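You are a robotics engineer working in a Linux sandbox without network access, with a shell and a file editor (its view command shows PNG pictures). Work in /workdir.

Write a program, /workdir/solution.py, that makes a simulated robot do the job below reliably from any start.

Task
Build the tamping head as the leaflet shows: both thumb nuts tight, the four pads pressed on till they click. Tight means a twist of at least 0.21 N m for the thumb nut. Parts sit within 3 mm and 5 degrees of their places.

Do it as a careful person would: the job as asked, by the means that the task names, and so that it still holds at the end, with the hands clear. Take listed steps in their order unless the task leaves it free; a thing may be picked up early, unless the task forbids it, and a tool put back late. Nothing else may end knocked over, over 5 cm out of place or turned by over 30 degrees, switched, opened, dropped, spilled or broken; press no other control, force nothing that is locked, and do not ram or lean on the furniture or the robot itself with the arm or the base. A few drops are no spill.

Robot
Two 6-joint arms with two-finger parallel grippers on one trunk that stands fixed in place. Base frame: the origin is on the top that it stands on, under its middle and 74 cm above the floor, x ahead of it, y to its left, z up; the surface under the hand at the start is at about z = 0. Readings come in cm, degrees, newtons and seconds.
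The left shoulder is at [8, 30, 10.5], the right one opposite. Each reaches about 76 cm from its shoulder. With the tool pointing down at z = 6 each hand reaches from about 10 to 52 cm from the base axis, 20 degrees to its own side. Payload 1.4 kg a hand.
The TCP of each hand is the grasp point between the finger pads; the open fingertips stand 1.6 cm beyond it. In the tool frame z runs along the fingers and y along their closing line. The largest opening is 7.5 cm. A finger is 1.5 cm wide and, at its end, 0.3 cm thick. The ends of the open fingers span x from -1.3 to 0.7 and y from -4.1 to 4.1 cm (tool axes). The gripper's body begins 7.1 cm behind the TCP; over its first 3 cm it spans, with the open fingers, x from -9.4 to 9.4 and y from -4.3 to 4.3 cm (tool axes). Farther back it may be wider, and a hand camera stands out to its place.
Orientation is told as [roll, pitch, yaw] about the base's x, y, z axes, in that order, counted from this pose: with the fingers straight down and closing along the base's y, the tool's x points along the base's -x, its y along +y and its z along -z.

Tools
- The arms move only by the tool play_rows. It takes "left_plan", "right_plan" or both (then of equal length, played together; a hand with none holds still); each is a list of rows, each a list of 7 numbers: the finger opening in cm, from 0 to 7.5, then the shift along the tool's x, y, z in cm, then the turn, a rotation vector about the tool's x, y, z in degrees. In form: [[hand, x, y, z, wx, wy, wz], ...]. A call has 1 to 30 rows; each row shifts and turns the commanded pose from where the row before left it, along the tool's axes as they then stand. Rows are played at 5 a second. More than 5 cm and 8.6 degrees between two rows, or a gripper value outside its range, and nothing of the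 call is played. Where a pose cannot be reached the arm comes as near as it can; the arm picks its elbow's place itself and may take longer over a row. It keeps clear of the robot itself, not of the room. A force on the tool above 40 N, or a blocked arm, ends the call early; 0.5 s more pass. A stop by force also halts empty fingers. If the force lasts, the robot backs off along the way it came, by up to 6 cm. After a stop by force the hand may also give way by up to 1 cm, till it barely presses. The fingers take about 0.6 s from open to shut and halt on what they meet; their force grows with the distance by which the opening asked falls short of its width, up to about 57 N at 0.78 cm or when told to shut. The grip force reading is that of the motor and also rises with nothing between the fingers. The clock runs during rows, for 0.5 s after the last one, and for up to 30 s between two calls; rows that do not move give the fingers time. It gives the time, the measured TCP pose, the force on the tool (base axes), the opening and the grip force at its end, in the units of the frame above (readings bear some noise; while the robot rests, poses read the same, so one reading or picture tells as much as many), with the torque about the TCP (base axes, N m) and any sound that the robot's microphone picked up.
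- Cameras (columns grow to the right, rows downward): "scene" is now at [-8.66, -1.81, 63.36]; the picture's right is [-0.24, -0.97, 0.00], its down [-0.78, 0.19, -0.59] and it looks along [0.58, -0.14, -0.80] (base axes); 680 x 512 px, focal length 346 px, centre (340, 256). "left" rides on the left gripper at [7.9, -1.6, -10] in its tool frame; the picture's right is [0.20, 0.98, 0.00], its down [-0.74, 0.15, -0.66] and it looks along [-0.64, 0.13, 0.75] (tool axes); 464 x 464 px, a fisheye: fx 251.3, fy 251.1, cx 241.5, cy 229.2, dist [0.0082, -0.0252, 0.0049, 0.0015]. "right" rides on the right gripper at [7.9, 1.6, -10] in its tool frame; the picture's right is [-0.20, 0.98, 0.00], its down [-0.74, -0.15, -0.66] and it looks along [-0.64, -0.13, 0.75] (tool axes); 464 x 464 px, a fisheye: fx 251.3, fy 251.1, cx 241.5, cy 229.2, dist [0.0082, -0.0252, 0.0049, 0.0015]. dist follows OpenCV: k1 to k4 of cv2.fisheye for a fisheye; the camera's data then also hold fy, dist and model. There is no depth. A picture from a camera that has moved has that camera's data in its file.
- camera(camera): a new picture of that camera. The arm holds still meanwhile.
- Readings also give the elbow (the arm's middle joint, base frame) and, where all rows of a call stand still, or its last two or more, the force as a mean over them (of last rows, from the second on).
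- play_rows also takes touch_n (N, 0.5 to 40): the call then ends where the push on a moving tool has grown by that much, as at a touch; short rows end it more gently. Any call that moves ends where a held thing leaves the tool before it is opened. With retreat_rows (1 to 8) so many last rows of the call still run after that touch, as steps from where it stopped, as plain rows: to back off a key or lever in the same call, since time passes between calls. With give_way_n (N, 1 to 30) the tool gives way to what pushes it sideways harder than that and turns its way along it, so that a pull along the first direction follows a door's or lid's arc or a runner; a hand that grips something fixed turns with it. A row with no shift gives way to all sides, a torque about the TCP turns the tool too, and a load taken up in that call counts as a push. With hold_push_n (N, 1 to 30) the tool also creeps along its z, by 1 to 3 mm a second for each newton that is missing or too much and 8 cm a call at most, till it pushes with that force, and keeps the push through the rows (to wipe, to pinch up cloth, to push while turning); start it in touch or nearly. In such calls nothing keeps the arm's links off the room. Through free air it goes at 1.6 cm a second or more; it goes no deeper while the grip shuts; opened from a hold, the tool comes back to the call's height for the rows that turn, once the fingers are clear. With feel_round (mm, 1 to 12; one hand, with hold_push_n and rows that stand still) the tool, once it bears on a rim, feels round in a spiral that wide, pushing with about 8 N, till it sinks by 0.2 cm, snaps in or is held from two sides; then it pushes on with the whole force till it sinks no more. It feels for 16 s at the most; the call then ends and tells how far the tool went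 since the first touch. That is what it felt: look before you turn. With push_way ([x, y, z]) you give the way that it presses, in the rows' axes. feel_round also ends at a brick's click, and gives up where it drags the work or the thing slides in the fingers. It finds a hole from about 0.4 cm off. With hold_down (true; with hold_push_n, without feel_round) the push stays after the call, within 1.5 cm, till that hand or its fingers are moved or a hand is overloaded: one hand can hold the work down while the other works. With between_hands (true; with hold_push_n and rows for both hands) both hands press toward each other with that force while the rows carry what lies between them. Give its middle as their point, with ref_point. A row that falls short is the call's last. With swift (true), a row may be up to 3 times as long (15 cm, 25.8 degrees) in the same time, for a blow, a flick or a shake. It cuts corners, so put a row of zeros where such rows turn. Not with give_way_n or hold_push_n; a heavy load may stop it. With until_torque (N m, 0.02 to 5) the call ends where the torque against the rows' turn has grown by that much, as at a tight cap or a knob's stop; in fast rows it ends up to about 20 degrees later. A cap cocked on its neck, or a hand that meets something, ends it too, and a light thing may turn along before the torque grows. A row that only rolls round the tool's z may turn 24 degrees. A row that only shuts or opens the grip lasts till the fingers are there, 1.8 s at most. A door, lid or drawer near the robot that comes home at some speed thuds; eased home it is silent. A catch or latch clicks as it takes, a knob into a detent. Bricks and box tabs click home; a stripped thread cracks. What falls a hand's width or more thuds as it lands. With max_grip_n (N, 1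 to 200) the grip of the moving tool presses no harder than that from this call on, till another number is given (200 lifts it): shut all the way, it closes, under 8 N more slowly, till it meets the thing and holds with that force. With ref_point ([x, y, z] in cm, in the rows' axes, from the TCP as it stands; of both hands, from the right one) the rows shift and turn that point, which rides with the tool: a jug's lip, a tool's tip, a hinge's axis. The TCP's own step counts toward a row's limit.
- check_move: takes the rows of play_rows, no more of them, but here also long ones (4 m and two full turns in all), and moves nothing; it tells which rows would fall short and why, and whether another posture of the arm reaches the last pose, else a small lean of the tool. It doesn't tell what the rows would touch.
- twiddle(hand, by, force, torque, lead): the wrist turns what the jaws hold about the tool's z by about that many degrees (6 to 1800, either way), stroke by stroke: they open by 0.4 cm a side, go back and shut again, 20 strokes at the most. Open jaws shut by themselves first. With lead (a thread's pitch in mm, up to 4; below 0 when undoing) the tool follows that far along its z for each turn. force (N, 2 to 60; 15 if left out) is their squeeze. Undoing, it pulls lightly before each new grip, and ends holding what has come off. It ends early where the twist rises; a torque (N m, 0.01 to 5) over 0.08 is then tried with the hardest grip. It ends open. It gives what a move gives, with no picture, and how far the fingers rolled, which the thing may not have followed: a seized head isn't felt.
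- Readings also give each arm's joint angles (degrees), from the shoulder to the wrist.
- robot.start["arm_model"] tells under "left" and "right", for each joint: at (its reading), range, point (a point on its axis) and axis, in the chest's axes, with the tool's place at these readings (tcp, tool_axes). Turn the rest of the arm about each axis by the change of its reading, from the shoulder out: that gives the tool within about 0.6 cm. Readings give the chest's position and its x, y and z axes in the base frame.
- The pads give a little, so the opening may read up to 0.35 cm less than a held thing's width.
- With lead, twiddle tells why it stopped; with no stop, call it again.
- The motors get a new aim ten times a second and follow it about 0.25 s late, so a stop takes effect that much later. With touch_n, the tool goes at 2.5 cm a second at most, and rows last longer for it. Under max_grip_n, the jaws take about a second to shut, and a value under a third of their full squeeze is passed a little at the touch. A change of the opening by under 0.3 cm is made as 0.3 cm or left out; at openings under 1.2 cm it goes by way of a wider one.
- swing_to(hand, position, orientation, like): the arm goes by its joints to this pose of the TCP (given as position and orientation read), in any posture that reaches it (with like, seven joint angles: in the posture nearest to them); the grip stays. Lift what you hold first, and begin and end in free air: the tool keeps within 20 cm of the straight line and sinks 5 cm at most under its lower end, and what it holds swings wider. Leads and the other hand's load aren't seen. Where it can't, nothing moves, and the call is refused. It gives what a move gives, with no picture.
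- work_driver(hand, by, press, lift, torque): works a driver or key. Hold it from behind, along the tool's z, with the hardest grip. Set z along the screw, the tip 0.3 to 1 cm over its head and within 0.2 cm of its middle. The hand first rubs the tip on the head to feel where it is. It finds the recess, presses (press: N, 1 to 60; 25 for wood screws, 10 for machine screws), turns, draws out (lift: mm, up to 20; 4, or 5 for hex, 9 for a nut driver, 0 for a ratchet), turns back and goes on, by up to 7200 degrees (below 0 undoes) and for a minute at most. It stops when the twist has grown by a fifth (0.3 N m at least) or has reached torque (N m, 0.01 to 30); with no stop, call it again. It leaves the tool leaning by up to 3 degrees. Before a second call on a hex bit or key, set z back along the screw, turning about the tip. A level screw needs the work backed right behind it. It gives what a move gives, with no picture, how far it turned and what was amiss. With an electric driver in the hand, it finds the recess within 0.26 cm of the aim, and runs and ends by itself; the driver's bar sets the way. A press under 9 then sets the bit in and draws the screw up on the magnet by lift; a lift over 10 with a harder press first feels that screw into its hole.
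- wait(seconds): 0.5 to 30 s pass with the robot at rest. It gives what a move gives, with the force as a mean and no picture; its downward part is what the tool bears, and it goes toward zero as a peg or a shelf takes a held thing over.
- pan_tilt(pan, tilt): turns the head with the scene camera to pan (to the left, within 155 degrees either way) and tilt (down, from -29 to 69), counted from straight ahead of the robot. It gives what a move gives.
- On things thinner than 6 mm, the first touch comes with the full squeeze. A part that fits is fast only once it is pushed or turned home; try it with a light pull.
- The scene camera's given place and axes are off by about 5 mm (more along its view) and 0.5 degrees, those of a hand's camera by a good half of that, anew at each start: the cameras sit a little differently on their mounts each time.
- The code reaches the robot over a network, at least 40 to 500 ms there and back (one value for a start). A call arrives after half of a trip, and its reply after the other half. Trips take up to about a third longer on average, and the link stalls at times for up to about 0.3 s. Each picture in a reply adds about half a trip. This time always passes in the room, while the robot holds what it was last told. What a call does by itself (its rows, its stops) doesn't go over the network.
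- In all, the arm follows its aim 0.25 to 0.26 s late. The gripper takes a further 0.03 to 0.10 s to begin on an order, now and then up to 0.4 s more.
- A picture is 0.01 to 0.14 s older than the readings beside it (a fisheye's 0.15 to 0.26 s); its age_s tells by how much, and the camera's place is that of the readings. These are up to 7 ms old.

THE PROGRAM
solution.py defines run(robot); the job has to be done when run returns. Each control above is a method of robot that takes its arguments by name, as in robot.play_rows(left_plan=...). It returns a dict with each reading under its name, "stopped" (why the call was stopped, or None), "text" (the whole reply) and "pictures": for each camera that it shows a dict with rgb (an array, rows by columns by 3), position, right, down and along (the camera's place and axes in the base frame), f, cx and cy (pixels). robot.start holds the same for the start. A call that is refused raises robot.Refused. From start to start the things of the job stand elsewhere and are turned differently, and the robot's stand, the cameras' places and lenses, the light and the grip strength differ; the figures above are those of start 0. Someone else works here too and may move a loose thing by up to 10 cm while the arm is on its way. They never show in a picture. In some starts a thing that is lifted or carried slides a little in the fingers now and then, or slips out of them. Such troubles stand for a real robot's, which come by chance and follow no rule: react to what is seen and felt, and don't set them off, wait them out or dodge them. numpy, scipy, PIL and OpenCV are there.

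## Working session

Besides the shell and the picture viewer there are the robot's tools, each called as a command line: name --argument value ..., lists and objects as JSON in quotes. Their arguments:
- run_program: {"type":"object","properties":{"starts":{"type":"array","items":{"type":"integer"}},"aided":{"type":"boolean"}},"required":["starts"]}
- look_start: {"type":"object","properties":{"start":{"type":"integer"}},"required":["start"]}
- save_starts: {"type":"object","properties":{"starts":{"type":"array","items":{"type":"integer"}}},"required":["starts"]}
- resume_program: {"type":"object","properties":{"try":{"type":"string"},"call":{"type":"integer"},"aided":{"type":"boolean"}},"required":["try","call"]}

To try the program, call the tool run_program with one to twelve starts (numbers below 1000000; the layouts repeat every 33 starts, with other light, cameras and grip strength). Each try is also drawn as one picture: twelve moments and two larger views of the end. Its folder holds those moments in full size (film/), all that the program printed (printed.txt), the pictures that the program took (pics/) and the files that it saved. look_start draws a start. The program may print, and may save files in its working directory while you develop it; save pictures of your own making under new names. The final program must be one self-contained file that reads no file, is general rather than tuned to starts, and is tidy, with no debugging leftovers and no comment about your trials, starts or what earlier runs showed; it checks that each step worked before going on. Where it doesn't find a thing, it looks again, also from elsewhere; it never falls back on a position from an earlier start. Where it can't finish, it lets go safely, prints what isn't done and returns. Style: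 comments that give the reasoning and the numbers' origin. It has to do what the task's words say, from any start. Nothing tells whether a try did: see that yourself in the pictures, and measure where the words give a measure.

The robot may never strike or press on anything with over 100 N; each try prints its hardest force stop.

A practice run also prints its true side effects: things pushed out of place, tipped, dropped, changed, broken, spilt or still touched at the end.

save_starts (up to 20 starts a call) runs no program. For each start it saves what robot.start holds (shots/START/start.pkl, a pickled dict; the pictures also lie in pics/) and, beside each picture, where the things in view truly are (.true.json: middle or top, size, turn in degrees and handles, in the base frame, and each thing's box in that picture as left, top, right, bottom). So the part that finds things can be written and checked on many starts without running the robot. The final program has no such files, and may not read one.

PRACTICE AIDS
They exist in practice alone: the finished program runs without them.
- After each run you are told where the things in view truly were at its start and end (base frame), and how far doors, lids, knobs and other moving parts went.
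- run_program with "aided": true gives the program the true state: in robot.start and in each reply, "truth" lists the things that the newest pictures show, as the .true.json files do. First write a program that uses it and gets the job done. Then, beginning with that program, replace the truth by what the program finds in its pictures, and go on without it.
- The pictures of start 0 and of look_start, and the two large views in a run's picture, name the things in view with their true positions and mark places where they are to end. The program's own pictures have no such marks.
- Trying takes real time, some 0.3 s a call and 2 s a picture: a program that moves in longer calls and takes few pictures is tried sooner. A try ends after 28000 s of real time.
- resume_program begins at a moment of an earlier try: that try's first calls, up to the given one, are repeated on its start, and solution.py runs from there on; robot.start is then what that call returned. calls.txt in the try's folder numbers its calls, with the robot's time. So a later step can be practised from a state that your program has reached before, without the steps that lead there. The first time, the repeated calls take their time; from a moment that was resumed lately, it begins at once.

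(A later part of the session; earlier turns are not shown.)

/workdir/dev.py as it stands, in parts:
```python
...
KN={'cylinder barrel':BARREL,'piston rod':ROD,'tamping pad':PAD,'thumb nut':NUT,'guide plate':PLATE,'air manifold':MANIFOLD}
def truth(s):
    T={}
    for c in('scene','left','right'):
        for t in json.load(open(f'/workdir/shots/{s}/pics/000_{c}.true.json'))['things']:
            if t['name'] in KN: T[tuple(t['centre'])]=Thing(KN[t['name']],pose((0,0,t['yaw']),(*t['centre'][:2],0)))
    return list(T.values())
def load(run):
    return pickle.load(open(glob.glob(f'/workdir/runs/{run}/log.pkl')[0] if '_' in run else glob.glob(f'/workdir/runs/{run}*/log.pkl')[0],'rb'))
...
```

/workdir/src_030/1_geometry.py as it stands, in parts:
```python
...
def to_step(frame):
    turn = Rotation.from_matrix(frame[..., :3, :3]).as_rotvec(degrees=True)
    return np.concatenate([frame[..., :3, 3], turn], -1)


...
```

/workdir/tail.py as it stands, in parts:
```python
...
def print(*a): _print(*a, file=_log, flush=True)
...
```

```bash
cd /workdir && cat src/8b_handling.py
```

```text
# ---------------------------------------------------------------------------- handling a part

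SOCKET = 1.0  # how deep a pad sits on its rod
# How high over its seat a part first meets what it goes onto.
ENTRY = {BARREL: SPIGOT_TOP - DECK, ROD: BARREL_TOP - SPIGOT_TOP, PLATE: ROD_TOP - BARREL_TOP,
         NUT: STUD_TOP - PLATE_TOP, PAD: SOCKET}
HOVER = 1.6  # cm over the entry at which a part arrives; a long move ends within 1 cm
LIFT = 3.5  # cm over a grasp at which the open fingertips are clear of the part
GRIP = 50  # N
RELAY = 5.0  # the effort that setting a part down and taking it anew counts for
LEAN_COST = np.where((LEANS < -30) | (LEANS > 40), np.inf, ((LEANS - 10) / 20) ** 2)  # the camera sees a seat best at 10


def wide(kind):
    return min(kind.width + 2.6, WIDE_OPEN)


def narrow(kind):
    return kind.width + 1.5


def likeliest(misses):
    """Where to try next, given the offsets that did not go in. The pictures are good to some 0.15 cm,
    and the tightest fit, that of the plate, takes 0.13 cm."""
    steps = np.arange(-0.6, 0.61, 0.03)
    offsets = box(steps, steps, [0])
    chance = np.exp(-0.5 * (length(offsets) / 0.16) ** 2)
    for miss in misses:
        chance *= 1 - 0.9 * np.exp(-(length(offsets - miss) / 0.15) ** 4)
    return offsets[cv2.GaussianBlur(chance.reshape(len(steps), -1), (0, 0), 2.5).argmax()]


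class Handling(Bench):
    """Takes parts, carries them and puts them down."""

    def __init__(self, robot):
        super().__init__(robot)
        self.setbacks = []  # arm, lean and place of each try that failed
        self.attempt = None  # the same for the try that is under way

    # ---- choosing

    def wariness(self, arm, place):
        """By lean, what failed tries at a place add to the effort."""
        return sum((1.0 + 4 * (np.arange(len(LEANS)) == lean) for who, lean, where in self.setbacks
                    if who is arm and length(where - place) < 2.5), np.zeros(len(LEANS)))

    def picking(self, arm, part):
        """By lean and yaw, the effort of taking a part off the mat or putting it there."""
        costs = effort(arm, part.frame @ grips(part.kind), (0, LIFT), narrow(part.kind), self.fixtures(arm, part), 3)
        return costs + self.wariness(arm, part.place)[:, None]

    def placing(self, arm, kind, seat):
        """By lean, the effort of putting a part on a seat. It may lie a few degrees off in the hand."""
        frame = arm.manifold @ seat
        costs = effort(arm, frame @ grips(kind), (0, ENTRY[kind] + HOVER), narrow(kind), self.fixtures(arm), 5)
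        return costs.min(1) + LEAN_COST + self.wariness(arm, frame[:3, 3])

    def spots(self, kind, count):
        """Free places for a part. What lies between the robot and the manifold is surely bench."""
        arm = self.arms[0]
        corners = np.vstack([solid.corners for solid in ROBOT[-2:] + MAST[:1] + self.work_solids(arm)])
        bench = Solid(np.vstack([corners * (1, 1, 0) + z * Z for z in (-9, 9)]))
        frames = pose(turns(Z, np.arange(0, max(kind.symmetry, 1), 15)), box(range(8, 50, 2), range(-34, 35, 2), [0])[:, None])
        frames = frames.reshape(-1, 4, 4)
        balls = carry(frames, kind.balls[:, :3]), kind.balls[:, 3]
        gaps = clearance(balls, self.fixtures(arm) + [foot(arm)], -9)
        frames = frames[(gaps > min(3.5, 0.8 * gaps.max())) & (bench.distance(balls[0]).max(1) < 3)]
        return [Thing(kind, frame) for frame in np.random.default_rng(0).permutation(frames)[:count]]

    def plan(self, kind, seats):
        """The easiest move: an arm, a loose part, a lean, and the seat's number or else a spot on the
        mat from which the part can go on with the other arm or another lean."""
        arms = [arm for arm in self.arms if arm.calibrated]
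        parts = [thing for thing in self.loose if thing.kind is kind]
        picks = [np.array([self.picking(arm, part).min(1) for part in parts]) for arm in arms]
        places = [np.array([self.placing(arm, kind, seat) for seat in seats]) for arm in arms]
        moves = []

        def offer(arm, costs, target):
            part, lean = np.unravel_index(np.argmin(costs), costs.shape)
            moves.append((costs[part, lean] + 0.3 * (abs(arm.joints - STOWED)[1:].max() < 6), arm, parts[part], lean, target))

        for arm, pick, place in zip(arms, picks, places):
            for number, costs in enumerate(place):
                offer(arm, pick + costs, number)
        if min(move[0] for move in moves) > RELAY + 1:
            for spot in self.spots(kind, 40):
                there = [self.picking(arm, spot).min(1) for arm in arms]
                onward = min((costs + place.min(0)).min() for costs, place in zip(there, places))
                for arm, pick, costs in zip(arms, picks, there):
                    offer(arm, pick + costs + onward + RELAY, spot)
        cost, *move = min(moves, key=lambda move: move[0])
        if cost == np.inf:
            raise Trouble(f'no arm can get a {kind.name} to its place')
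        print('plan', kind.name, '%.1f' % cost, move[0].side, move[1].place[:2], LEANS[move[2]], move[3] if isinstance(move[3], int) else move[3].place)  #DBG
        return move

    def easiest(self, arm, costs, tools):
        """Of tool poses with their efforts, the number of the best one that is not far to turn to."""
        if costs.min() == np.inf:
            raise Trouble(f'the {arm.side} hand cannot get there')
        return np.argmin(costs + np.nan_to_num(abs(arm.linkage.solve(tools)[:, 5] - arm.joints[5])) / 400)

    # ---- taking

    def track(self, arm, part, tool):
        """Looks at a part from above a tool pose, to see that it is still about there."""
        place = part.place
        self.travel(arm, overlook(arm, tool, self.obstacles(arm)))
        if part in self.look_around(arm, place):
            self.loose.remove(part)
            self.mislaid = True
            raise Trouble(f'a {part.kind.name} is not where it was')
        if length(part.place - place) > 4:
            raise Trouble(f'a {part.kind.name} has been moved')

    def opening_for(self, arm, kind, joints, without=None):
        """The fingers open wide for a part, unless its neighbours are close."""
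        gap = room(arm, joints, arm.balls(joints, wide(kind)), self.fixtures(arm, without), -9, wide(kind))
        return wide(kind) if gap.min() > 0.7 else narrow(kind)

    def pick(self, arm, part, lean):
        kind = part.kind
        self.attempt = arm, lean, part.place

        def best_grip():
            choice = grips(kind)[lean]
            return choice[self.easiest(arm, self.picking(arm, part)[lean], part.frame @ choice)]

        tool = part.frame @ best_grip()
        self.make_room(arm, arm.linkage.solve(tool))
        arm.opening = wide(kind)
        self.track(arm, part, tool)
        grip = best_grip()
        arm.anchor()
        postures = arm.linkage.solve(np.array([part.frame @ grip, shift(z=LIFT) @ part.frame @ grip]))
        arm.opening = self.opening_for(arm, kind, postures, part)
        self.travel(arm, postures[1])
        span = 10.0 if kind.symmetry else 0.0
        for doubt, within in (part.doubt, 0.3), (0.15, 0.1):
            if not self.refine(arm, arm.look(), part, doubt):
                self.rise(arm, 2.5)
                self.track(arm, part, tool)
                raise Trouble(f'a {kind.name} is not between the fingers')
            arm.settle(part.frame @ grip, PINCH, 1.0, within, span)
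        height = part.place[2] + kind.grip  # away from the manifold the arm may misjudge the mat's height by 0.5 cm
        for _ in range(3):
            arm.lower(PINCH, height)
            if abs(carry(arm.tool, PINCH)[2] - height) < 0.17:
                break
        arm.set_opening(0, max_grip_n=GRIP)
        if abs(arm.gap - kind.width + 0.12) > 0.35:
            raise Trouble(f'the fingers did not close on a {kind.name}')
        self.loose.remove(part)
        # The fingers square the part up, save along their faces.
        step = to_step(inv(arm.tool) @ part.frame @ grip)
        arm.held = Thing(kind, to_pose(step * (1, 0, 1, 0, 1, 0)) @ inv(grip))
        print('  picked', step, arm.gap, self.robot.n)  #DBG
        self.sight_held(arm, arm.look())
        self.rise(arm, LIFT)

    def check_hold(self, arm):
        if arm.gap < arm.held.kind.width - 0.7:
            raise Trouble(f'a {arm.held.kind.name} has slipped out of the hand')

    def sight_held(self, arm, view):
        """Finds how the part lies in the hand. It can only slide and turn along the fingers' faces."""
        self.check_hold(arm)
        held = arm.held
        view.blockers = arm.in_the_way() + self.work_solids(arm) + self.loose_solids()
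        closing = np.outer(*[held.frame[1, :3]] * 2)
        lever = np.eye(6)
        lever[:3, 3:] = np.radians(np.cross(np.eye(3), carry(inv(held.frame), PINCH)))
        for slide, turn in (0.2, 2.0), (0.6, 8.0):
            spread = np.zeros((6, 6))
            spread[:3, :3] = 0.04 ** 2 * closing + slide ** 2 * (np.eye(3) - closing)
            spread[3:, 3:] = turn ** 2 * closing + 0.4 ** 2 * (np.eye(3) - closing)
            fit = arm.sight(view, arm.tool @ held.frame, held.kind.outline, lever @ spread @ lever.T, in_hand=True)
            print('  held', to_step(inv(arm.tool @ held.frame) @ fit.frame), '%.2f %d' % (fit.share, fit.count))  #DBG
            if fit.good():
                held.frame = inv(arm.tool) @ fit.frame
                return True
        return False

    def rise(self, arm, height):
        """Lifts the hand straight up, or by the shoulder where that is out of reach."""
        try:
            arm.glide(shift(z=height) @ arm.tool)
        except Trouble:
            arm.lower(PINCH, carry(arm.tool, PINCH)[2] + height)

    # ---- putting

    def aim(self, arm):
        """Looks at the part in the hand and at the manifold. Returns the manifold's pose."""
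        view = arm.look()
        self.sight_held(arm, view)
        old = arm.manifold  #DBG
        seen = self.sight_work(arm, view)
        print('  work', None if seen is None else to_step(inv(old) @ seen), '%.2f %d' % (view.rec['fits'][-1]['share'], view.rec['fits'][-1]['count']))  #DBG
        return seen

    def bring(self, arm, seat):
        """Carries the held part over a seat. Returns the seat, turned as suits the arm."""
        kind, lift = arm.held.kind, ENTRY[arm.held.kind] + HOVER
        seats = seat @ spins(kind)
        tools = arm.manifold @ seats @ inv(arm.held.frame)
        best = self.easiest(arm, effort(arm, tools, (0, lift), narrow(kind), self.fixtures(arm), 1.5), tools)
        # The plate would hide the rods, so it first stops beside them, on the side away from the camera.
        for aside in (5, 2.5, 0) if kind is PLATE else (0,):
            joints = arm.linkage.solve(shift(z=lift) @ tools[best] @ shift(y=-aside * np.sign(arm.mount[1, 3])))
            if arm.linkage.leeway(joints - arm.errors[:6]) > 1.5:
                break
        self.make_room(arm, joints)
        self.travel(arm, joints)
        return seats[best]

    def height(self, arm, goal):
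        return (arm.tool @ arm.held.frame)[2, 3] - goal[2, 3]

    def enter(self, arm, seat, misses):
        """Tries to get the held part started on its seat. Returns its goal as found, or None. Barrels and rods
        stand loose and tip at a push from the side, so it only dips straight down, and lifts to try again."""
        held, entry = arm.held, ENTRY[arm.held.kind]
        span = 7.0 if held.kind.symmetry else 0.0
        seen = self.aim(arm)
        if seen is None:
            self.find_manifold()
            raise Trouble('the manifold is not where it was')
        arm.settle(shift(z=entry) @ seen @ seat @ inv(held.frame), held.place, 0.8, 0.3, span)
        again = None if held.kind is PLATE else self.aim(arm)  # the plate now hides the manifold
        goal = (seen if again is None else again) @ seat
        for _ in range(6):
            offset = likeliest(misses)
            ok = arm.settle(shift(*offset + entry * Z) @ goal @ inv(held.frame), held.place, 0.8, 0.07, span)
            for _ in range(2):  # again if it was friction that stopped the shoulder
                arm.lower(held.place, goal[2, 3] + entry - 0.9, free=False)
                if self.height(arm, goal) < entry - 0.5 or arm.pressing() > 0.5:
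                    break
            self.check_hold(arm)
            landed = (carry(arm.tool, held.place) - goal[:3, 3]) * (1, 1, 0)
            print('  dip', ok, offset[:2], landed[:2], 'z %.2f press %.2f' % (self.height(arm, goal) - entry, arm.pressing()), to_step(inv(goal) @ arm.tool @ held.frame)[3:], self.robot.n)  #DBG
            misses.append(offset)
            if self.height(arm, goal) < entry - 0.45:
                # The plate may have dragged the rods aside, or they may have led it.
                return shift(*((landed + offset) / 2 if held.kind is PLATE else landed)) @ goal
            arm.lower(held.place, goal[2, 3] + entry + 0.9)
        return None

    def sink(self, arm, goal):
        """Lowers the held part onto its goal in short steps, so that a jam meets little force.
        Tells whether it got there."""
        stalls = 0
        while (before := self.height(arm, goal)) > 0.15 and stalls < 2:
            arm.glide(shift(z=max(before - 1.2, -0.35)) @ goal @ inv(arm.held.frame), 0.4, free=False)
            stalls = stalls + 1 if self.height(arm, goal) > before - 0.2 else 0
            print('  sink', to_step(inv(goal) @ arm.tool @ arm.held.frame))  #DBG
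        return self.height(arm, goal) < 0.45

    def let_go(self, arm):
        kind = arm.held.kind
        arm.relax()
        arm.set_opening(self.opening_for(arm, kind, arm.joints[None]))
        arm.held = None
        self.rise(arm, LIFT)

    def set_down(self, arm, spot):
        """Stands the held part on a free spot of the mat."""
        kind = spot.kind
        frames = spot.frame @ spins(kind)
        tools = frames @ inv(arm.held.frame)
        best = self.easiest(arm, effort(arm, tools, (0, LIFT), narrow(kind), self.fixtures(arm), 1.5), tools)
        self.make_room(arm, arm.linkage.solve(tools[best]))
        self.travel(arm, overlook(arm, tools[best], self.obstacles(arm)))
        self.look_around(arm, spot.place)
        if clearance((carry(spot.frame, kind.balls[:, :3]), kind.balls[:, 3]), self.loose_solids(), -9) < 1.5:
            raise Trouble('a spot on the mat is no longer free')
        self.travel(arm, arm.linkage.solve(shift(z=LIFT) @ tools[best]))
        self.sight_held(arm, arm.look())
        arm.glide(shift(z=1.3) @ frames[best] @ inv(arm.held.frame), 0.5)
        while (before := self.height(arm, frames[best])) > -1.2:  # down till the mat bears it
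            arm.glide(shift(z=before - 0.8) @ frames[best] @ inv(arm.held.frame), 0.4, free=False)
            print('  down', to_step(inv(frames[best]) @ arm.tool @ arm.held.frame), arm.pressing())  #DBG
            if self.height(arm, frames[best]) > before - 0.25:
                break
        part = Thing(kind, upright(arm.tool @ arm.held.frame, 0), 0.5)
        self.let_go(arm)
        self.loose.append(part)
```

```bash
cd /workdir && cat src/9_job.py; cat tail.py; cat dev.py; cat dry.py; cat e1.py
```

```text
# ---------------------------------------------------------------------------- the job

THREAD = 0.125  # cm for each turn (M8)
NUT_START = 0.75  # how high over the plate a nut comes to rest on its stud, unturned
NUT_PINCH = 1.2
NUT_OPENING = 4.5
STROKE_STEP = 8  # degrees
# The twist as read: 0.21 N m are asked for, the wrist's friction adds 0.07, and readings scatter by 0.1.
TIGHT = 0.42


class Job(Handling):

    def fit(self, kind, seats):
        """Fits a part of this kind on one of the seats, and strikes that off the list."""
        for _ in range(4):
            if self.mislaid or not any(thing.kind is kind for thing in self.loose):
                self.search(kind)
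            self.calibrate_arms()
            arm, part, lean, target = self.plan(kind, seats)
            self.pick(arm, part, lean)
            if not isinstance(target, Thing):
                self.attempt = arm, lean, carry(arm.manifold, seats[target][:3, 3])
                self.join(arm, seats[target])
                del seats[target]
                mark(self, '%s%d' % (kind.name[-3:], len(seats)))  #DBG
                return
            self.attempt = arm, lean, target.place
            self.set_down(arm, target)
        raise Trouble(f'a {kind.name} does not get within reach of its place')

    def join(self, arm, seat):
        kind, misses = arm.held.kind, []
        for _ in range(4):
            goal = self.enter(arm, self.bring(arm, seat), misses)
            if goal is None:
                continue
            if kind is NUT or (self.press if kind is PAD else self.sink)(arm, goal):
                break
            self.rise(arm, ENTRY[kind] + HOVER - self.height(arm, goal))
        else:
            raise Trouble(f'a {kind.name} does not go home')
        self.let_go(arm)
        part = Thing(kind, shift(z=NUT_START * (kind is NUT)) @ seat)
        self.fitted.append(part)
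        self.inspect(arm, part)

    def inspect(self, arm, part):
        """The step from where a fitted part should be to where it is seen, or None."""
        view = arm.look()
        seen = self.sight_work(arm, view)
        frame = (arm.manifold if seen is None else seen) @ part.frame
        view.blockers = arm.in_the_way() + self.work_solids(arm, part)
        fit = view.find(frame, part.kind.outline, deviations(0.2, 0.2, 0.3, 2, 2, 1))
        print('  inspect', seen is not None, to_step(inv(frame) @ fit.frame), '%.2f %d' % (fit.share, fit.count))  #DBG
        return to_step(inv(frame) @ fit.frame) if fit.good(0.4) else None

    def press(self, arm, goal):
        for force in (6, 12, 18, 24, 28, 32):
            command = arm.bearing(carry(arm.tool, arm.held.place), -force * Z)
            arm.steady(list(np.linspace(arm.command, command, 4)[1:]), free=False)
            print('  press', force, to_step(inv(goal) @ arm.tool @ arm.held.frame), arm.reply[arm.side + '_contact_force'])  #DBG
            if 'click' in arm.reply['text']:
                return True
        return False

    # ---- the nuts

    def stroke(self, nut):
        """An arm and its tool poses, in the nut's frame, for the longest clockwise stroke. The wrist's
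        last axis passes beside the fingers, so the whole arm has to circle the stud."""
        leans = np.arange(-10, 41, 10)
        pinches = shift(z=NUT_PINCH) @ pose(turns(Y, -leans) @ DOWN) @ shift(0.25, 0, -PINCH[2])
        tools = pose(turns(Z, -np.arange(0, 720, STROKE_STEP))) @ pinches[:, None]
        best = (0,)
        for arm in (arm for arm in self.arms if arm.calibrated):
            frame = arm.manifold @ shift(nut.place[0], 0, PLATE_TOP)
            costs = effort(arm, frame @ tools, (0, NUT_START + 1.6), NUT_OPENING, self.fixtures(arm, nut))
            costs += self.wariness(arm, carry(arm.manifold, nut.place))[np.searchsorted(LEANS, leans), None]
            joints = arm.linkage.solve(frame @ tools)
            for lean, cost, row, postures in zip(leans, costs, tools, joints):
                smooth = np.isfinite(cost[:-1] + cost[1:]) & (np.nan_to_num(abs(np.diff(postures, axis=0))).max(1) < 20)
                for first in range(360 // STROKE_STEP):
                    count = np.argmin(np.r_[smooth[first:first + 27], False])
                    if count > 2:
                        merit = count / (1 + abs(lean) / 80 + cost[first:first + count + 1].mean() / 20)
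                        best = max(best, (merit, arm, lean, row[first:first + count + 1]), key=lambda entry: entry[0])
        if not best[0]:
            raise Trouble('no arm can turn a thumb nut')
        print('stroke', best[1].side, best[2], STROKE_STEP * (len(best[3]) - 1), '%.1f' % best[0])  #DBG
        return best[1], best[3]

    def sight_nut(self, arm, nut):
        step = self.inspect(arm, nut)
        if step is None or length(step[:2]) > 0.5:
            raise Trouble('a thumb nut is not to be seen on its stud')
        nut.frame[2, 3] += step[2]

    def reach_nut(self, nut, way):
        """Brings open fingers over a nut. Returns the arm and the tool poses of its stroke."""
        arm, tools = self.stroke(nut)
        tools = tools[::way]
        self.attempt = arm, None, carry(arm.manifold, nut.place)
        hover = arm.linkage.solve(shift(z=1.6) @ arm.manifold @ nut.frame @ tools[0])
        self.make_room(arm, hover)
        arm.opening = NUT_OPENING
        self.travel(arm, hover)
        arm.anchor()
        self.sight_nut(arm, nut)
        arm.settle(arm.manifold @ nut.frame @ tools[0], PINCH, 0.8, 0.2)
        return arm, tools

    def grip_nut(self, arm, nut, tools, force):
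        """Centres the fingers on a nut and shuts them. Returns the postures of the stroke."""
        tools = arm.manifold @ nut.frame @ tools
        pinch = carry(tools[0], PINCH)
        if length((carry(arm.tool, PINCH) - pinch)[:2]) > 0.25:
            arm.settle(tools[0], PINCH, 0, 0.15)
        for _ in range(2):
            if abs(carry(arm.tool, PINCH)[2] - pinch[2]) > 0.22:
                arm.lower(PINCH, pinch[2])
        e = to_step(inv(tools[0]) @ arm.tool)[:3]  #DBG
        arm.set_opening(0, max_grip_n=force)
        print('  grip', force, e, arm.gap, self.robot.n)  #DBG
        if abs(arm.gap - NUT.width + 0.12) > 0.35:
            raise Trouble('the fingers did not close on a thumb nut')
        return arm.linkage.solve(tools)

    def roll(self, arm, nut, path, way):
        """Turns a gripped nut along postures. Returns the twist at their end."""
        commands = arm.lead(path)
        arm.play(commands + commands[-1:] * 2)
        print('    roll', len(path), arm.gap, to_step(inv(arm.linkage.place(path[-1])) @ arm.tool), arm.reply[arm.side + '_wrist_torque'], arm.reply[arm.side + '_contact_force'], (arm.command - arm.reading)[5].round(2))  #DBG
        if arm.gap < NUT.width - 0.7:
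            raise Trouble('the fingers slipped off a thumb nut')
        nut.frame[2, 3] = max(nut.place[2] - way * THREAD * len(path) * STROKE_STEP / 360, PLATE_TOP)
        return arm.reply[arm.side + '_wrist_torque'][2]

    def release_nut(self, arm, nut, back=()):
        """Opens the fingers, and takes them back along these tool poses or else up."""
        arm.relax()
        arm.set_opening(NUT_OPENING)
        if len(back):
            arm.follow(arm.linkage.solve(arm.manifold @ nut.frame @ back))
        else:
            self.rise(arm, 2.0)
            self.sight_nut(arm, nut)
            self.inspect(arm, next(thing for thing in self.fitted if thing.kind is PLATE))  #DBG

    def run_down(self, nut, gap):
        """Runs a nut down till about so much is left between it and the plate."""
        for _ in range(3):
            if nut.place[2] < PLATE_TOP + gap + 0.08:
                return
            arm, tools = self.reach_nut(nut, 1)
            left = int((nut.place[2] - PLATE_TOP - gap) / THREAD * 360 / STROKE_STEP)
            while left > 0:
                count = min(left, len(tools) - 1)
                self.roll(arm, nut, self.grip_nut(arm, nut, tools, 10)[1:count + 1], 1)
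                left -= count
                self.release_nut(arm, nut, tools[count::-1] if left else ())
        raise Trouble('a thumb nut does not go down its stud')

    def ease(self, nut):
        """Turns a tight nut back by some 200 degrees."""
        arm, tools = self.reach_nut(nut, -1)
        left = 200 // STROKE_STEP
        while left > 0:
            count = min(left, len(tools) - 1)
            self.roll(arm, nut, self.grip_nut(arm, nut, tools, 45)[1:count + 1], -1)
            left -= count
            self.release_nut(arm, nut, tools[count::-1] if left else ())

    def tighten(self, nut, grip=30, tight=TIGHT):
        """Turns a nut till it is tight. The grip slips before the thread can strip; as slipping fingers
        soon roll off the nut, the twist is read every few rows."""
        arm, tools = self.reach_nut(nut, 1)
        turned = 0
        while turned < 6 * 360:
            path, stiff = self.grip_nut(arm, nut, tools, grip), 0
            for first in range(1, len(path), 4):
                twist = self.roll(arm, nut, path[first:first + 4], 1)
                if twist > tight:
                    return self.release_nut(arm, nut)
                stiff += twist > 0.25
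                if stiff == 2:
                    if tight > 1: return self.release_nut(arm, nut)  #DBG
                    grip = min(grip + 8, 57)
                    break
            turned += STROKE_STEP * (first + 3)
            self.release_nut(arm, nut, tools[first + 3::-1])
        raise Trouble('a thumb nut does not get tight')

    # ---- the whole

    def recover(self):
        """Gets the hands clear and empty after a step has failed."""
        if self.attempt:
            self.setbacks.append(self.attempt)
        self.attempt = None
        for arm in self.arms:
            if arm.held and arm.gap < arm.held.kind.width - 0.7:
                arm.held = None
            if not arm.held and arm.opening == 0:
                arm.relax()
                arm.set_opening(min(arm.gap + 1.5, WIDE_OPEN))
            for _ in range(4):
                centres, radii = arm.balls(arm.joints, arm.gap, arm.held)
                if clearance((centres, radii), self.loose_solids() + self.work_solids(arm)) < 1.2:
                    self.rise(arm, 1.5)
            if arm.held:
                spots = self.spots(arm.held.kind, 25)
                costs = [effort(arm, spot.frame @ spins(spot.kind) @ inv(arm.held.frame), (0, LIFT), narrow(spot.kind),
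                                self.fixtures(arm)).min() for spot in spots]
                self.set_down(arm, spots[np.argmin(costs)])

    def persist(self, step, *arguments):
        """Does a step; when it fails, puts things right and takes it up again."""
        for number in itertools.count():
            try:
                if number:
                    self.recover()
                return step(*arguments)
            except Trouble as trouble:
                print('TROUBLE', trouble, self.robot.n, traceback.format_exc().split('\n')[-5].strip()[-40:])  #DBG
                mark(self, 'trouble%d' % self.robot.n)  #DBG
                if number == 7:
                    raise
                print(f'Trying again, as {trouble}.')

    def calibrate_arms(self):
        if not any(arm.calibrated for arm in self.arms):
            for arm in self.arms:
                self.calibrate(arm)
        if not any(arm.calibrated for arm in self.arms):
            self.find_manifold()
            raise Trouble("the hands' cameras do not make out the manifold")

    def get_ready(self):
        for arm in self.arms:
            arm.anchor()
        self.survey()
        for arm in self.arms:
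            if not arm.calibrated:
                self.calibrate(arm)
        mark(self, 'ready')  #DBG

    def fit_all(self, kind, xs, z):
        seats = [shift(x, 0, z) for x in xs]
        while seats:
            self.persist(self.fit, kind, seats)

    def fasten(self):
        """The studs stand outside the barrels, so a nut that is run home alone levers the plate's other
        end up. The second nut finds its stop against the first and is eased off; then they are tightened in turn."""
        first, second = (thing for thing in self.fitted if thing.kind is NUT)
        self.persist(self.run_down, first, 0.22)
        self.persist(self.run_down, second, 0.15)
        mark(self, 'rundown')  #DBG
        self.persist(self.tighten, second)
        self.persist(self.ease, second)
        for nut in first, second, first:
            self.persist(self.tighten, nut)
        mark(self, 'tight')  #DBG


# ======== development harness
import pickle, time, traceback
np.set_printoptions(precision=2, suppress=True, linewidth=170)
LOG = dict(calls=[], views=[], marks={})
KINDS = {k.name: k for k in CUES}
_print = print; _log = open('log.txt', 'w')
def print(*a): _print(*a, file=_log, flush=True)
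class Rec:
    def __init__(s, robot): s._r = robot; s.n = 0; s.start = robot.start; s.Refused = robot.Refused
    def __getattr__(s, k):
        f = getattr(s._r, k)
        def g(**kw):
            try: r = f(**kw)
            except s.Refused as e: s.n += 1; print('  #%d %s REFUSED' % (s.n, k), str(e)[:200]); raise
            s.n += 1
            LOG['calls'].append((s.n, k, kw, {a: b for a, b in r.items() if a not in ('pictures', 'truth')}))
            if k == 'camera': s.pic = r['pictures'][kw['camera']]
            if k == 'camera' and kw['camera'] == 'scene': LOG.setdefault('scenes', []).append((s.n, s.pic))
            odd = [l for l in r['text'].split('\n') if l and l.split(':')[0] not in r and 'allow a turn' not in l]
            if odd and k != 'camera': print('  #%d %s' % (s.n, k), ' | '.join(odd)[:420])
            return r
        return g
_look = SeeingArm.look
def look(self, *a, **k):
    v = _look(self, *a, **k)
    v.rec = dict(n=self.robot.n, side=self.side, pic=self.robot.pic, tool=self.tool, mount=self.mount, gap=self.gap, fits=[],
                 manifold=self.manifold, held=self.held and (self.held.kind.name, self.held.frame))
    LOG['views'].append(v.rec); return v
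SeeingArm.look = look
_find = View.find
def find(self, expected, outline, spread):
    f = _find(self, expected, outline, spread)
    if hasattr(self, 'rec'):
        e = self.visible(f.frame, outline); p, n = self.drawn(f.frame, e)
        ok = np.zeros(0, bool)
        if len(e):
            q, st = self.edges_near(p, n, e[:, 9:], 2); ok = (st > 1) & (abs(((q - p) * n).sum(1)) < 1)
        self.rec['fits'].append(dict(name=outline.__name__, camera=self.frame, expected=expected, spread=spread, frame=f.frame, cov=f.covariance, share=f.share, count=f.count, px=p, ok=ok,
                                     blockers=[(b.corners, b.planes) for b in self.blockers]))
    return f
View.find = find
def th(t): return t and (t.kind.name, t.frame.copy(), t.doubt)
def mark(job, name):
    LOG['marks'][name] = dict(n=job.robot.n, start=job.robot.start, loose=[th(t) for t in job.loose], fitted=[th(t) for t in job.fitted], furniture=[th(t) for t in job.furniture],
        arms=[dict(state=a.state.copy(), spread=a.spread.copy(), manifold=a.manifold, calibrated=a.calibrated, opening=a.opening, command=a.command, reading=a.reading, gap=a.gap, habit=a.habit, held=th(a.held)) for a in job.arms])
    print('MARK', name, 'call', job.robot.n)
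def restore(robot, folder, name):
    m = pickle.load(open('/workdir/runs/%s/log.pkl' % folder, 'rb'))['marks'][name]
    robot.resumed = robot.start; robot.start = m['start']; robot.n = m['n']; job = Job(robot); T = lambda t: t and Thing(KINDS[t[0]], *t[1:])
    job.loose, job.fitted, job.furniture = [T(t) for t in m['loose']], [T(t) for t in m['fitted']], [T(t) for t in m['furniture'] if isinstance(t, tuple)]
    for a, d in zip(job.arms, m['arms']):
        a.state[:] = d.pop('state'); d['held'] = T(d['held']); d.pop('band', 0); a.__dict__.update(d)
    return job
def run(robot):
    robot = Rec(robot); t = time.time()
    end = 'ok'
    try: main(robot)
    except Exception as e: print(traceback.format_exc()[-1500:]); end = repr(e)[:100]
    _print(end, 'last', list(LOG['marks'])[-1:], 'troubles', sum(k.startswith('trou') for k in LOG['marks']), 'real %.0f' % (time.time() - t))
    pickle.dump(LOG, open('log.pkl', 'wb'))
import glob,pickle,json,time
for _f in sorted(glob.glob('/workdir/src/[0-9]*.py')): exec(compile(open(_f).read(),_f,'exec'))
from PIL import Image
np.set_printoptions(precision=2,suppress=True,linewidth=170)
def save(a,f): Image.fromarray(np.clip(a,0,255).astype(np.uint8)).save(f)
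def crop(v,items,size=300,span=None,dots=True):
    """items: list of (frame,outline); zoomed crop with the samples drawn"""
    D=[(v.visible(f,o),*v.drawn(f,v.visible(f,o))) for f,o in items];P=np.vstack([d[1] for d in D])
    if not len(P): return np.zeros((size,size,3),np.uint8)
    c=(P.min(0)+P.max(0))/2;span=span or (P.max(0)-P.min(0)).max()*1.25+8;k=size/span
    A=np.array([[k,0,size/2-k*c[0]],[0,k,size/2-k*c[1]]]);im=np.clip(cv2.warpAffine(v.image,A,(size,size),flags=cv2.INTER_CUBIC),0,255).astype(np.uint8)
    for e,p,n in D:
        if not len(e) or not dots: continue
        f,st=v.edges_near(p,n,e[:,9:],2);ok=(st>1)&(abs(((f-p)*n).sum(1))<1)
        for q,o in zip(p,ok): cv2.circle(im,tuple(np.int32((q@A[:,:2].T+A[:,2])*16)),16,(0,255,0) if o else (255,0,0),-1,cv2.LINE_AA,4)
    return im
def sheet(ims,cols,f='v/a.png'):
    ims=list(ims)+[ims[0]*0]*(-len(ims)%cols);save(np.vstack([np.hstack(ims[i:i+cols]) for i in range(0,len(ims),cols)]),f)
KN={'cylinder barrel':BARREL,'piston rod':ROD,'tamping pad':PAD,'thumb nut':NUT,'guide plate':PLATE,'air manifold':MANIFOLD}

def truth(s):
    T={}
    for c in('scene','left','right'):
        for t in json.load(open(f'/workdir/shots/{s}/pics/000_{c}.true.json'))['things']:
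            if t['name'] in KN: T[tuple(t['centre'])]=Thing(KN[t['name']],pose((0,0,t['yaw']),(*t['centre'][:2],0)))
    return list(T.values())
def load(run):
    return pickle.load(open(glob.glob(f'/workdir/runs/{run}/log.pkl')[0] if '_' in run else glob.glob(f'/workdir/runs/{run}*/log.pkl')[0],'rb'))
def asview(r,k=-1):
    v=View(r['pic']);f=r['fits'][k] if r['fits'] else None
    v.frame=f['camera'] if f else r['tool']@r['mount']
    if f: v.blockers=[Solid(*b) for b in f['blockers']]
    return v
def show(r,ks=None,size=300,span=None,dots=True):
    """a recorded view with its recorded fits; ks: which fits to zoom on (None: whole picture)"""
    im=View(r['pic']).image;F=r['fits'] if ks is None else [r['fits'][k] for k in ks]
    P=np.vstack([f['px'] for f in F]+[np.zeros((0,2))])
    if ks is None or not len(P): c=np.array([232,232.]);span=464
    else: c=(P.min(0)+P.max(0))/2;span=span or (P.max(0)-P.min(0)).max()*1.3+10
    k=size/span;A=np.array([[k,0,size/2-k*c[0]],[0,k,size/2-k*c[1]]]);im=np.clip(cv2.warpAffine(im,A,(size,size),flags=cv2.INTER_CUBIC),0,255).astype(np.uint8)
    for f in F if dots else []:
        for q,o in zip(f['px'],f['ok']): cv2.circle(im,tuple(np.int32((q@A[:,:2].T+A[:,2])*16)),14,(0,255,0) if o else (255,0,0),-1,cv2.LINE_AA,4)
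    cv2.putText(im,str(r['n']),(2,12),0,.4,(255,255,0));return im
def lags(L,start=None):
    """per play_rows call: side, n, commands (all rows), reading before, reading after, reply"""
    start=start or list(L['marks'].values())[0]['start'];out=[];K={h:Linkage(start,h) for h in('left','right')};C={};Q={}
    rd=lambda r,h:pose(Rotation.from_euler('xyz',r[h+'_orientation'],degrees=True).as_matrix()@DOWN,r[h+'_position'])
    for n,k,kw,r in L['calls']:
        if k=='swing_to': h=kw['hand'];C[h]=pose(Rotation.from_euler('xyz',kw['orientation'],degrees=True).as_matrix()@DOWN,kw['position']);Q[h]=K[h].solve(rd(r,h))
        if k=='play_rows':
            h='left' if 'left_plan' in kw else 'right';cs=[]
            if h not in C: continue
            for row in kw[h+'_plan']: C[h]=C[h]@to_pose(np.array(row[1:]));cs.append(C[h])
            q=K[h].solve(rd(r,h));out.append(dict(h=h,n=n,c=K[h].solve(np.array(cs)),q0=Q[h],q=q,r=r,K=K[h]));Q[h]=q
            if 'now the measured' in r['text']: C[h]=rd(r,h)
    return out
def plot(x,y,c=None,ylim=None,title='',size=(230,260),xlim=None):
    W,H=size;im=np.full((H,W,3),255,np.uint8);x=np.asarray(x,float);y=np.asarray(y,float);xl=xlim or (x.min(),x.max()+1e-6);yl=ylim or (y.min(),y.max()+1e-6)
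    fx=lambda a:int(8+(a-xl[0])/(xl[1]-xl[0])*(W-16));fy=lambda a:int(H-14-(a-yl[0])/(yl[1]-yl[0])*(H-28))
    for g in np.arange(np.ceil(yl[0]*2),yl[1]*2+.01)/2 if yl[1]-yl[0]<6 else np.linspace(*yl,5): cv2.line(im,(0,fy(g)),(W,fy(g)),(150,)*3 if g==0 else (225,)*3)
    for i in range(len(x)): cv2.circle(im,(fx(x[i]),fy(y[i])),2,c[i] if c else (0,0,0),-1)
    cv2.putText(im,f'{title} y{yl[0]:.1f}..{yl[1]:.1f}',(2,11),0,.38,(0,0,0));cv2.putText(im,f'x {xl[0]:.2f}..{xl[1]:.2f}',(2,H-3),0,.38,(0,0,0));im[:,-1]=0;return im
def lagrows(L,start,m=None):
    """(side,n,joint,direction,lag,load) for joints that ended a call moving"""
    K={h:Linkage(start,h) for h in('left','right')};out=[]
    rd=lambda r,h:pose(Rotation.from_euler('xyz',r[h+'_orientation'],degrees=True).as_matrix()@DOWN,r[h+'_position'])
    C={h:K[h].place(a['command']) for h,a in zip(('left','right'),m['arms'])} if m else {};Q={h:a['reading'] for h,a in zip(('left','right'),m['arms'])} if m else {}
    for n,k,kw,r in L['calls']:
        if k=='swing_to': h=kw['hand'];C[h]=pose(Rotation.from_euler('xyz',kw['orientation'],degrees=True).as_matrix()@DOWN,kw['position']);Q[h]=K[h].solve(rd(r,h))
        if k!='play_rows': continue
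        h='left' if 'left_plan' in kw else 'right'
        if h not in C: continue
        cs=[C[h]]
        for row in kw[h+'_plan']: C[h]=C[h]@to_pose(np.array(row[1:]));cs.append(C[h])
        cs=K[h].solve(np.array(cs));q=K[h].solve(rd(r,h))
        if 'now the measured' in r['text']: C[h]=rd(r,h)
        elif 'out of reach' not in r['text']:
            for j in range(6):
                d=np.diff(cs[:,j]);d=d[:-4] if j==1 and len(d)>4 else d;d=d[abs(d)>.02]
                if len(d) and abs(q[j]-Q[h][j])>.5 and (np.sign(d[-3:])==np.sign(q[j]-Q[h][j])).all(): out.append((h=='right',n,j,np.sign(d[-1]),cs[-1,j]-q[j],K[h].loads(q)[j],abs(d[-1]),len(cs)-1))
        Q[h]=q
    return np.array(out,float)
def trace(L,st,m,h,lo,hi):
    K=Linkage(st,h);a=m['arms'][h=='right'] if m else None;C=K.place(a['command']) if m else None;Q=a['reading'] if m else None
    rd=lambda r:pose(Rotation.from_euler('xyz',r[h+'_orientation'],degrees=True).as_matrix()@DOWN,r[h+'_position'])
    for n,k,kw,r in L['calls']:
        if k=='swing_to' and kw['hand']==h: C=pose(Rotation.from_euler('xyz',kw['orientation'],degrees=True).as_matrix()@DOWN,kw['position']);Q=K.solve(rd(r))
        if k!='play_rows' or h+'_plan' not in kw: continue
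        c0=K.solve(C)
        for row in kw[h+'_plan']: C=C@to_pose(np.array(row[1:]))
        q=K.solve(rd(r));c=K.solve(C)
        if lo<=n<=hi: print(n,len(kw[h+'_plan']),'dc',c-c0,'dq',q-Q,'lag',c-q)
        Q=q
        if 'now the measured' in r['text']: C=rd(r)
S=lambda s:pickle.load(open(f'/workdir/shots/{s}/start.pkl','rb'))
class Fake: pass
def offline(folder,name):
    """the job as it was at a mark, without a robot"""
    m=load(folder)['marks'][name];r=Fake();r.start=m['start'];job=Job(r);K={k.name:k for k in CUES};T=lambda t:t and Thing(K[t[0]],*t[1:])
    job.loose,job.fitted,job.furniture=[T(t) for t in m['loose']],[T(t) for t in m['fitted']],[T(t) for t in m['furniture'] if isinstance(t,tuple)]
    for a,d in zip(job.arms,m['arms']): a.state[:]=d.pop('state');d['held']=T(d['held']);a.__dict__.update(d)
    return job
"""dry run of the planner on true layouts with a perfect robot: python dry.py 0 1 2"""
from dev import *
import sys,traceback
import dev
G=vars(dev)
G.update(BAND=np.zeros(6),BAND_GROWTH=0,SAG=np.zeros(6),SLACK=np.zeros(6),mark=lambda *a:0,traceback=traceback)
for k in PARTS: k.weight=0
OUT=[];G['print']=lambda *a:OUT.append(' '.join(str(x) for x in a))
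FURN=pickle.load(open('furn2.pkl','rb'))
def play(self,commands,**o):
    job=self.job;path=[self.command]
    for c in commands: path+=list(np.linspace(path[-1],np.clip(c,*self.linkage.limits),int(abs(c-path[-1]).max()/2)+2)[1:])
    job.rows+=len(commands);self.command=self.reading=path[-1]
    self.gap=self.opening or (self.held.kind.width if self.held else job.target.width)-.12
    J=np.array(path)+self.errors[:6];ign=job.part if not self.held else None
    if self.opening>0 or self.held:
        solids=[so for t in job.loose if t is not job.part for so in t.solids()]+ROBOT+[so for t in job.furniture for so in t.solids()]+arm_solids(job.other(self),job.other(self).joints)
        g=clearance(self.balls(J,self.gap,self.held),solids,-9).min()
        if g<-.05: OUT.append('HIT %.2f %s'%(g,[f.name for f in traceback.extract_stack()[-7:-1]]))
    self.reply={'text':'click',self.side+'_wrist_torque':[0,0,.5],self.side+'_contact_force':0};job.robot.n+=1;return True
Arm.play=play;Arm.anchor=lambda s:0
Arm.steady=lambda s,c,free=True,**o:s.play(c)
SeeingArm.look=lambda s:None;SeeingArm.sight_fingers=lambda s,v:True
Bench.sight_work=lambda s,a,v:a.manifold;Bench.refine=lambda *a:True;Bench.look_around=lambda *a:[]
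Handling.sight_held=lambda *a:True;Handling.aim=lambda s,a:a.manifold;Job.inspect=lambda *a:np.zeros(6)
_pick=Handling.pick
def pick(s,a,p,l): s.target=p.kind;s.part=p;return _pick(s,a,p,l)
Handling.pick=pick
def survey(s):
    for a in s.arms: s.park(a,None)
    if s.arms[0].manifold is not None: return
    T,F=FURN[s.s];K={k.name:k for k in CUES};s.furniture=[Thing(K[k],f) for k,f in F];T=[Thing(K[k],f) for k,f in T]
    for a in s.arms: a.manifold=[t for t in T if t.kind is MANIFOLD][0].frame
    s.loose=[t for t in T if t.kind is not MANIFOLD]
Bench.survey=survey
def go(s,seed=0):
    OUT.clear();r=Fake();r.start=S(s);r.n=0;job=Job(r);job.s=s;job.rows=0;job.part=None;t=time.time();rng=np.random.default_rng(s+100*seed)
    for a in job.arms: a.job=job;a.errors[:6]=rng.normal(0,[.6,.6,.8,1.7,1.3,2.3]);a.stated_mount=a.stated_mount
    end='ok'
    try:
        job.persist(job.get_ready)
        if hasattr(job,'clear_ahead'): job.clear_ahead()
        for kind,xs,z in ((BARREL,PORTS,DECK),(ROD,PORTS,SPIGOT_TOP),(PLATE,[0],BARREL_TOP),(NUT,STUDS,PLATE_TOP)): job.fit_all(kind,xs,z)
        job.target=NUT
        for n in job.fitted[-2:]:
            n.frame[2,3]=PLATE_TOP;job.persist(job.tighten,n)
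        job.fit_all(PAD,PORTS,ROD_TOP-SOCKET)
        for a in job.arms: job.park(a)
    except Trouble as e: end='FAIL '+str(e)
    open('v/dry%d.txt'%s,'w').write('\n'.join(OUT))
    pl=[l.split() for l in OUT if l.startswith('plan')];co=[float([x for x in l if x[0].isdigit()][0]) for l in pl]
    sys.stdout.write('%d %s plans %d max %.0f strokes %s rows %d %.0fs %s\n'%(s,end,len(pl),max(co+[0]),[l.split()[3] for l in OUT if l.startswith('stroke')],job.rows,time.time()-t,list(dict.fromkeys(l[:55].split(' ~')[0] for l in OUT if l.startswith(('HIT','Trying'))))[:3]));sys.stdout.flush()
    return job
if __name__=='__main__':
    for s in sys.argv[1:]: go(*map(int,s.split(':')))
def main(robot):
    job=Job(robot)
    job.persist(job.get_ready)
    for kind,xs,z in ((BARREL,PORTS,DECK),(ROD,PORTS,SPIGOT_TOP),(PLATE,[0],BARREL_TOP),(NUT,STUDS,PLATE_TOP)):
        job.persist(job.fit,kind,[shift(x,0,z) for x in xs])
    job.fasten()
    try: job.persist(job.fit,PAD,[shift(x,0,ROD_TOP-SOCKET) for x in PORTS])
    except Trouble: job.recover()
    if int(robot.start['pictures']['scene']['f']*10)%2:
        nut=next(t for t in job.fitted if t.kind is NUT)
        for g in (38,46,57): print('STRIP TEST',g);job.tighten(nut,g,9)
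    for a in job.arms: job.park(a)
    mark(job,'end')
```

```bash
cd /workdir && cat > t.py <<'E'
from dev import *
F=pickle.load(open('furn.pkl','rb'))
print(type(F),len(F))
for s in list(F)[:33]:
    v=F[s]
    print(s,[(x[0] if isinstance(x[0],str) else x[0], *np.round(to_step(x[1])[[0,1,5]]).tolist()) if isinstance(x,tuple) and hasattr(x[1],'shape') else x for x in v] if isinstance(v,list) else v)
E
python t.py 2>&1 | cut -c1-260 | head -50; python - <<'E'
import json
print(json.dumps(json.load(open('/workdir/shots/0/pics/000_scene.true.json')))[:900])
E
```

```text
<class 'list'> 33
Traceback (most recent call last):
  File "/workdir/t.py", line 5, in <module>
    v=F[s]
      ~^^^
TypeError: list indices must be integers or slices, not dict
{"time_s": 0.0, "things": [{"name": "air manifold", "centre": [32.7, -12.9, 5.0], "size": [31.0, 6.8, 9.9], "yaw": -88.0, "tilt": 0, "foot_top_z": [0.0, 9.9], "box": [270, 229, 415, 299]}, {"name": "cylinder barrel", "centre": [27.3, 13.0, 2.5], "size": [3.2, 3.2, 5.0], "yaw": 71.0, "tilt": 0, "foot_top_z": [0.0, 5.0], "box": [210, 300, 233, 326]}, {"name": "piston rod", "centre": [46.0, -6.0, 3.8], "size": [2.4, 2.4, 7.6], "yaw": -93.0, "tilt": 0, "foot_top_z": [0.0, 7.6], "box": [296, 210, 307, 237]}, {"name": "cylinder barrel", "centre": [24.7, 20.1, 2.5], "size": [3.2, 3.2, 5.0], "yaw": -67.0, "tilt": 0, "foot_top_z": [0.0, 5.0], "box": [170, 320, 197, 347]}, {"name": "piston rod", "centre": [59.8, 10.8, 3.8], "size": [2.4, 2.4, 7.6], "yaw": -145.0, "tilt": 0, "foot_top_z": [0.0, 7.6], "box": [218, 182, 233, 209]}, {"name": "cylinder barrel", "centre": [47.6, -0.9, 2.5], "size": [3.2
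```

```bash
cd /workdir && cat > t.py <<'E'
from dev import *
F=pickle.load(open('furn.pkl','rb'))
for s in range(4): print(F[s])
names=set()
for s in range(33):
    T={}
    for c in('scene','left','right'):
        for t in json.load(open(f'/workdir/shots/{s}/pics/000_{c}.true.json'))['things']:
            names.add(t['name']);T[tuple(t['centre'])]=t
    print(s,[(t['name'][:6],t['centre'][:2],t['yaw']) for t in T.values() if t['name'] not in KN], len(truth(s)))
print(names)
E
python t.py 2>&1 | cut -c1-300 | head -50
```

```text
{'leaflet': [(1.18, array([[  0.03,   1.  ,   0.  ,  52.5 ],
       [ -1.  ,   0.03,   0.  , -15.  ],
       [  0.  ,   0.  ,   1.  ,   0.  ],
       [  0.  ,   0.  ,   0.  ,   1.  ]]))], 'carton': [(0.38, array([[ -0.62,  -0.79,   0.  ,  63.5 ],
       [  0.79,  -0.62,   0.  , -49.  ],
       [  0.  ,   0.  ,   1.  ,   0.  ],
       [  0.  ,   0.  ,   0.  ,   1.  ]]))], 'piston holder': [(1.06, array([[-0.03, -1.  ,  0.  , 40.  ],
       [ 1.  , -0.03,  0.  , 17.  ],
       [ 0.  ,  0.  ,  1.  ,  0.  ],
       [ 0.  ,  0.  ,  0.  ,  1.  ]]))]}
{'leaflet': [(0.81, array([[ -0.37,   0.93,   0.  ,  43.5 ],
       [ -0.93,  -0.37,   0.  , -17.  ],
       [  0.  ,   0.  ,   1.  ,   0.  ],
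       [  0.  ,   0.  ,   0.  ,   1.  ]]))], 'carton': [], 'piston holder': [(1.06, array([[ 0.03, -1.  ,  0.  , 41.5 ],
       [ 1.  ,  0.03,  0.  ,  7.  ],
       [ 0.  ,  0.  ,  1.  ,  0.  ],
       [ 0.  ,  0.  ,  0.  ,  1.  ]]))]}
{'leaflet': [(1.19, array([[ -0.03,   1.  ,   0.  ,  49.  ],
       [ -1.  ,  -0.03,   0.  , -22.  ],
       [  0.  ,   0.  ,   1.  ,   0.  ],
       [  0.  ,   0.  ,   0.  ,   1.  ]]))], 'carton': [(0.34, array([[ -0.56,  -0.83,   0.  ,  63.5 ],
       [  0.83,  -0.56,   0.  , -49.5 ],
       [  0.  ,   0.  ,   1.  ,   0.  ],
       [  0.  ,   0.  ,   0.  ,   1.  ]]))], 'piston holder': [(1.06, array([[-0.03, -1.  ,  0.  , 39.5 ],
       [ 1.  , -0.03,  0.  , 17.5 ],
       [ 0.  ,  0.  ,  1.  ,  0.  ],
       [ 0.  ,  0.  ,  0.  ,  1.  ]]))]}
{'leaflet': [(1.24, array([[-0.72,  0.69,  0.  , 50.  ],
       [-0.69, -0.72,  0.  , -6.5 ],
       [ 0.  ,  0.  ,  1.  ,  0.  ],
       [ 0.  ,  0.  ,  0.  ,  1.  ]]))], 'carton': [(0.56, array([[ -0.72,  -0.69,   0.  ,  28.5 ],
       [  0.69,  -0.72,   0.  , -41.5 ],
       [  0.  ,   0.  ,   1.  ,   0.  ],
       [  0.  ,   0.  ,   0.  ,   1.  ]]))], 'piston holder': [(0.71, array([[ 0.85, -0.53,  0.  , 62.  ],
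       [ 0.53,  0.85,  0.  , 26.  ],
       [ 0.  ,  0.  ,  1.  ,  0.  ],
       [ 0.  ,  0.  ,  0.  ,  1.  ]]))]}
0 [] 16
1 [] 16
2 [] 16
3 [] 16
4 [] 16
5 [('piston', [41.0, 27.0], -90.0)] 15
6 [] 16
7 [] 16
8 [('piston', [26.9, -46.7], -139.0)] 15
9 [] 16
10 [] 16
11 [] 16
12 [('piston', [41.0, 37.0], -90.0)] 15
```

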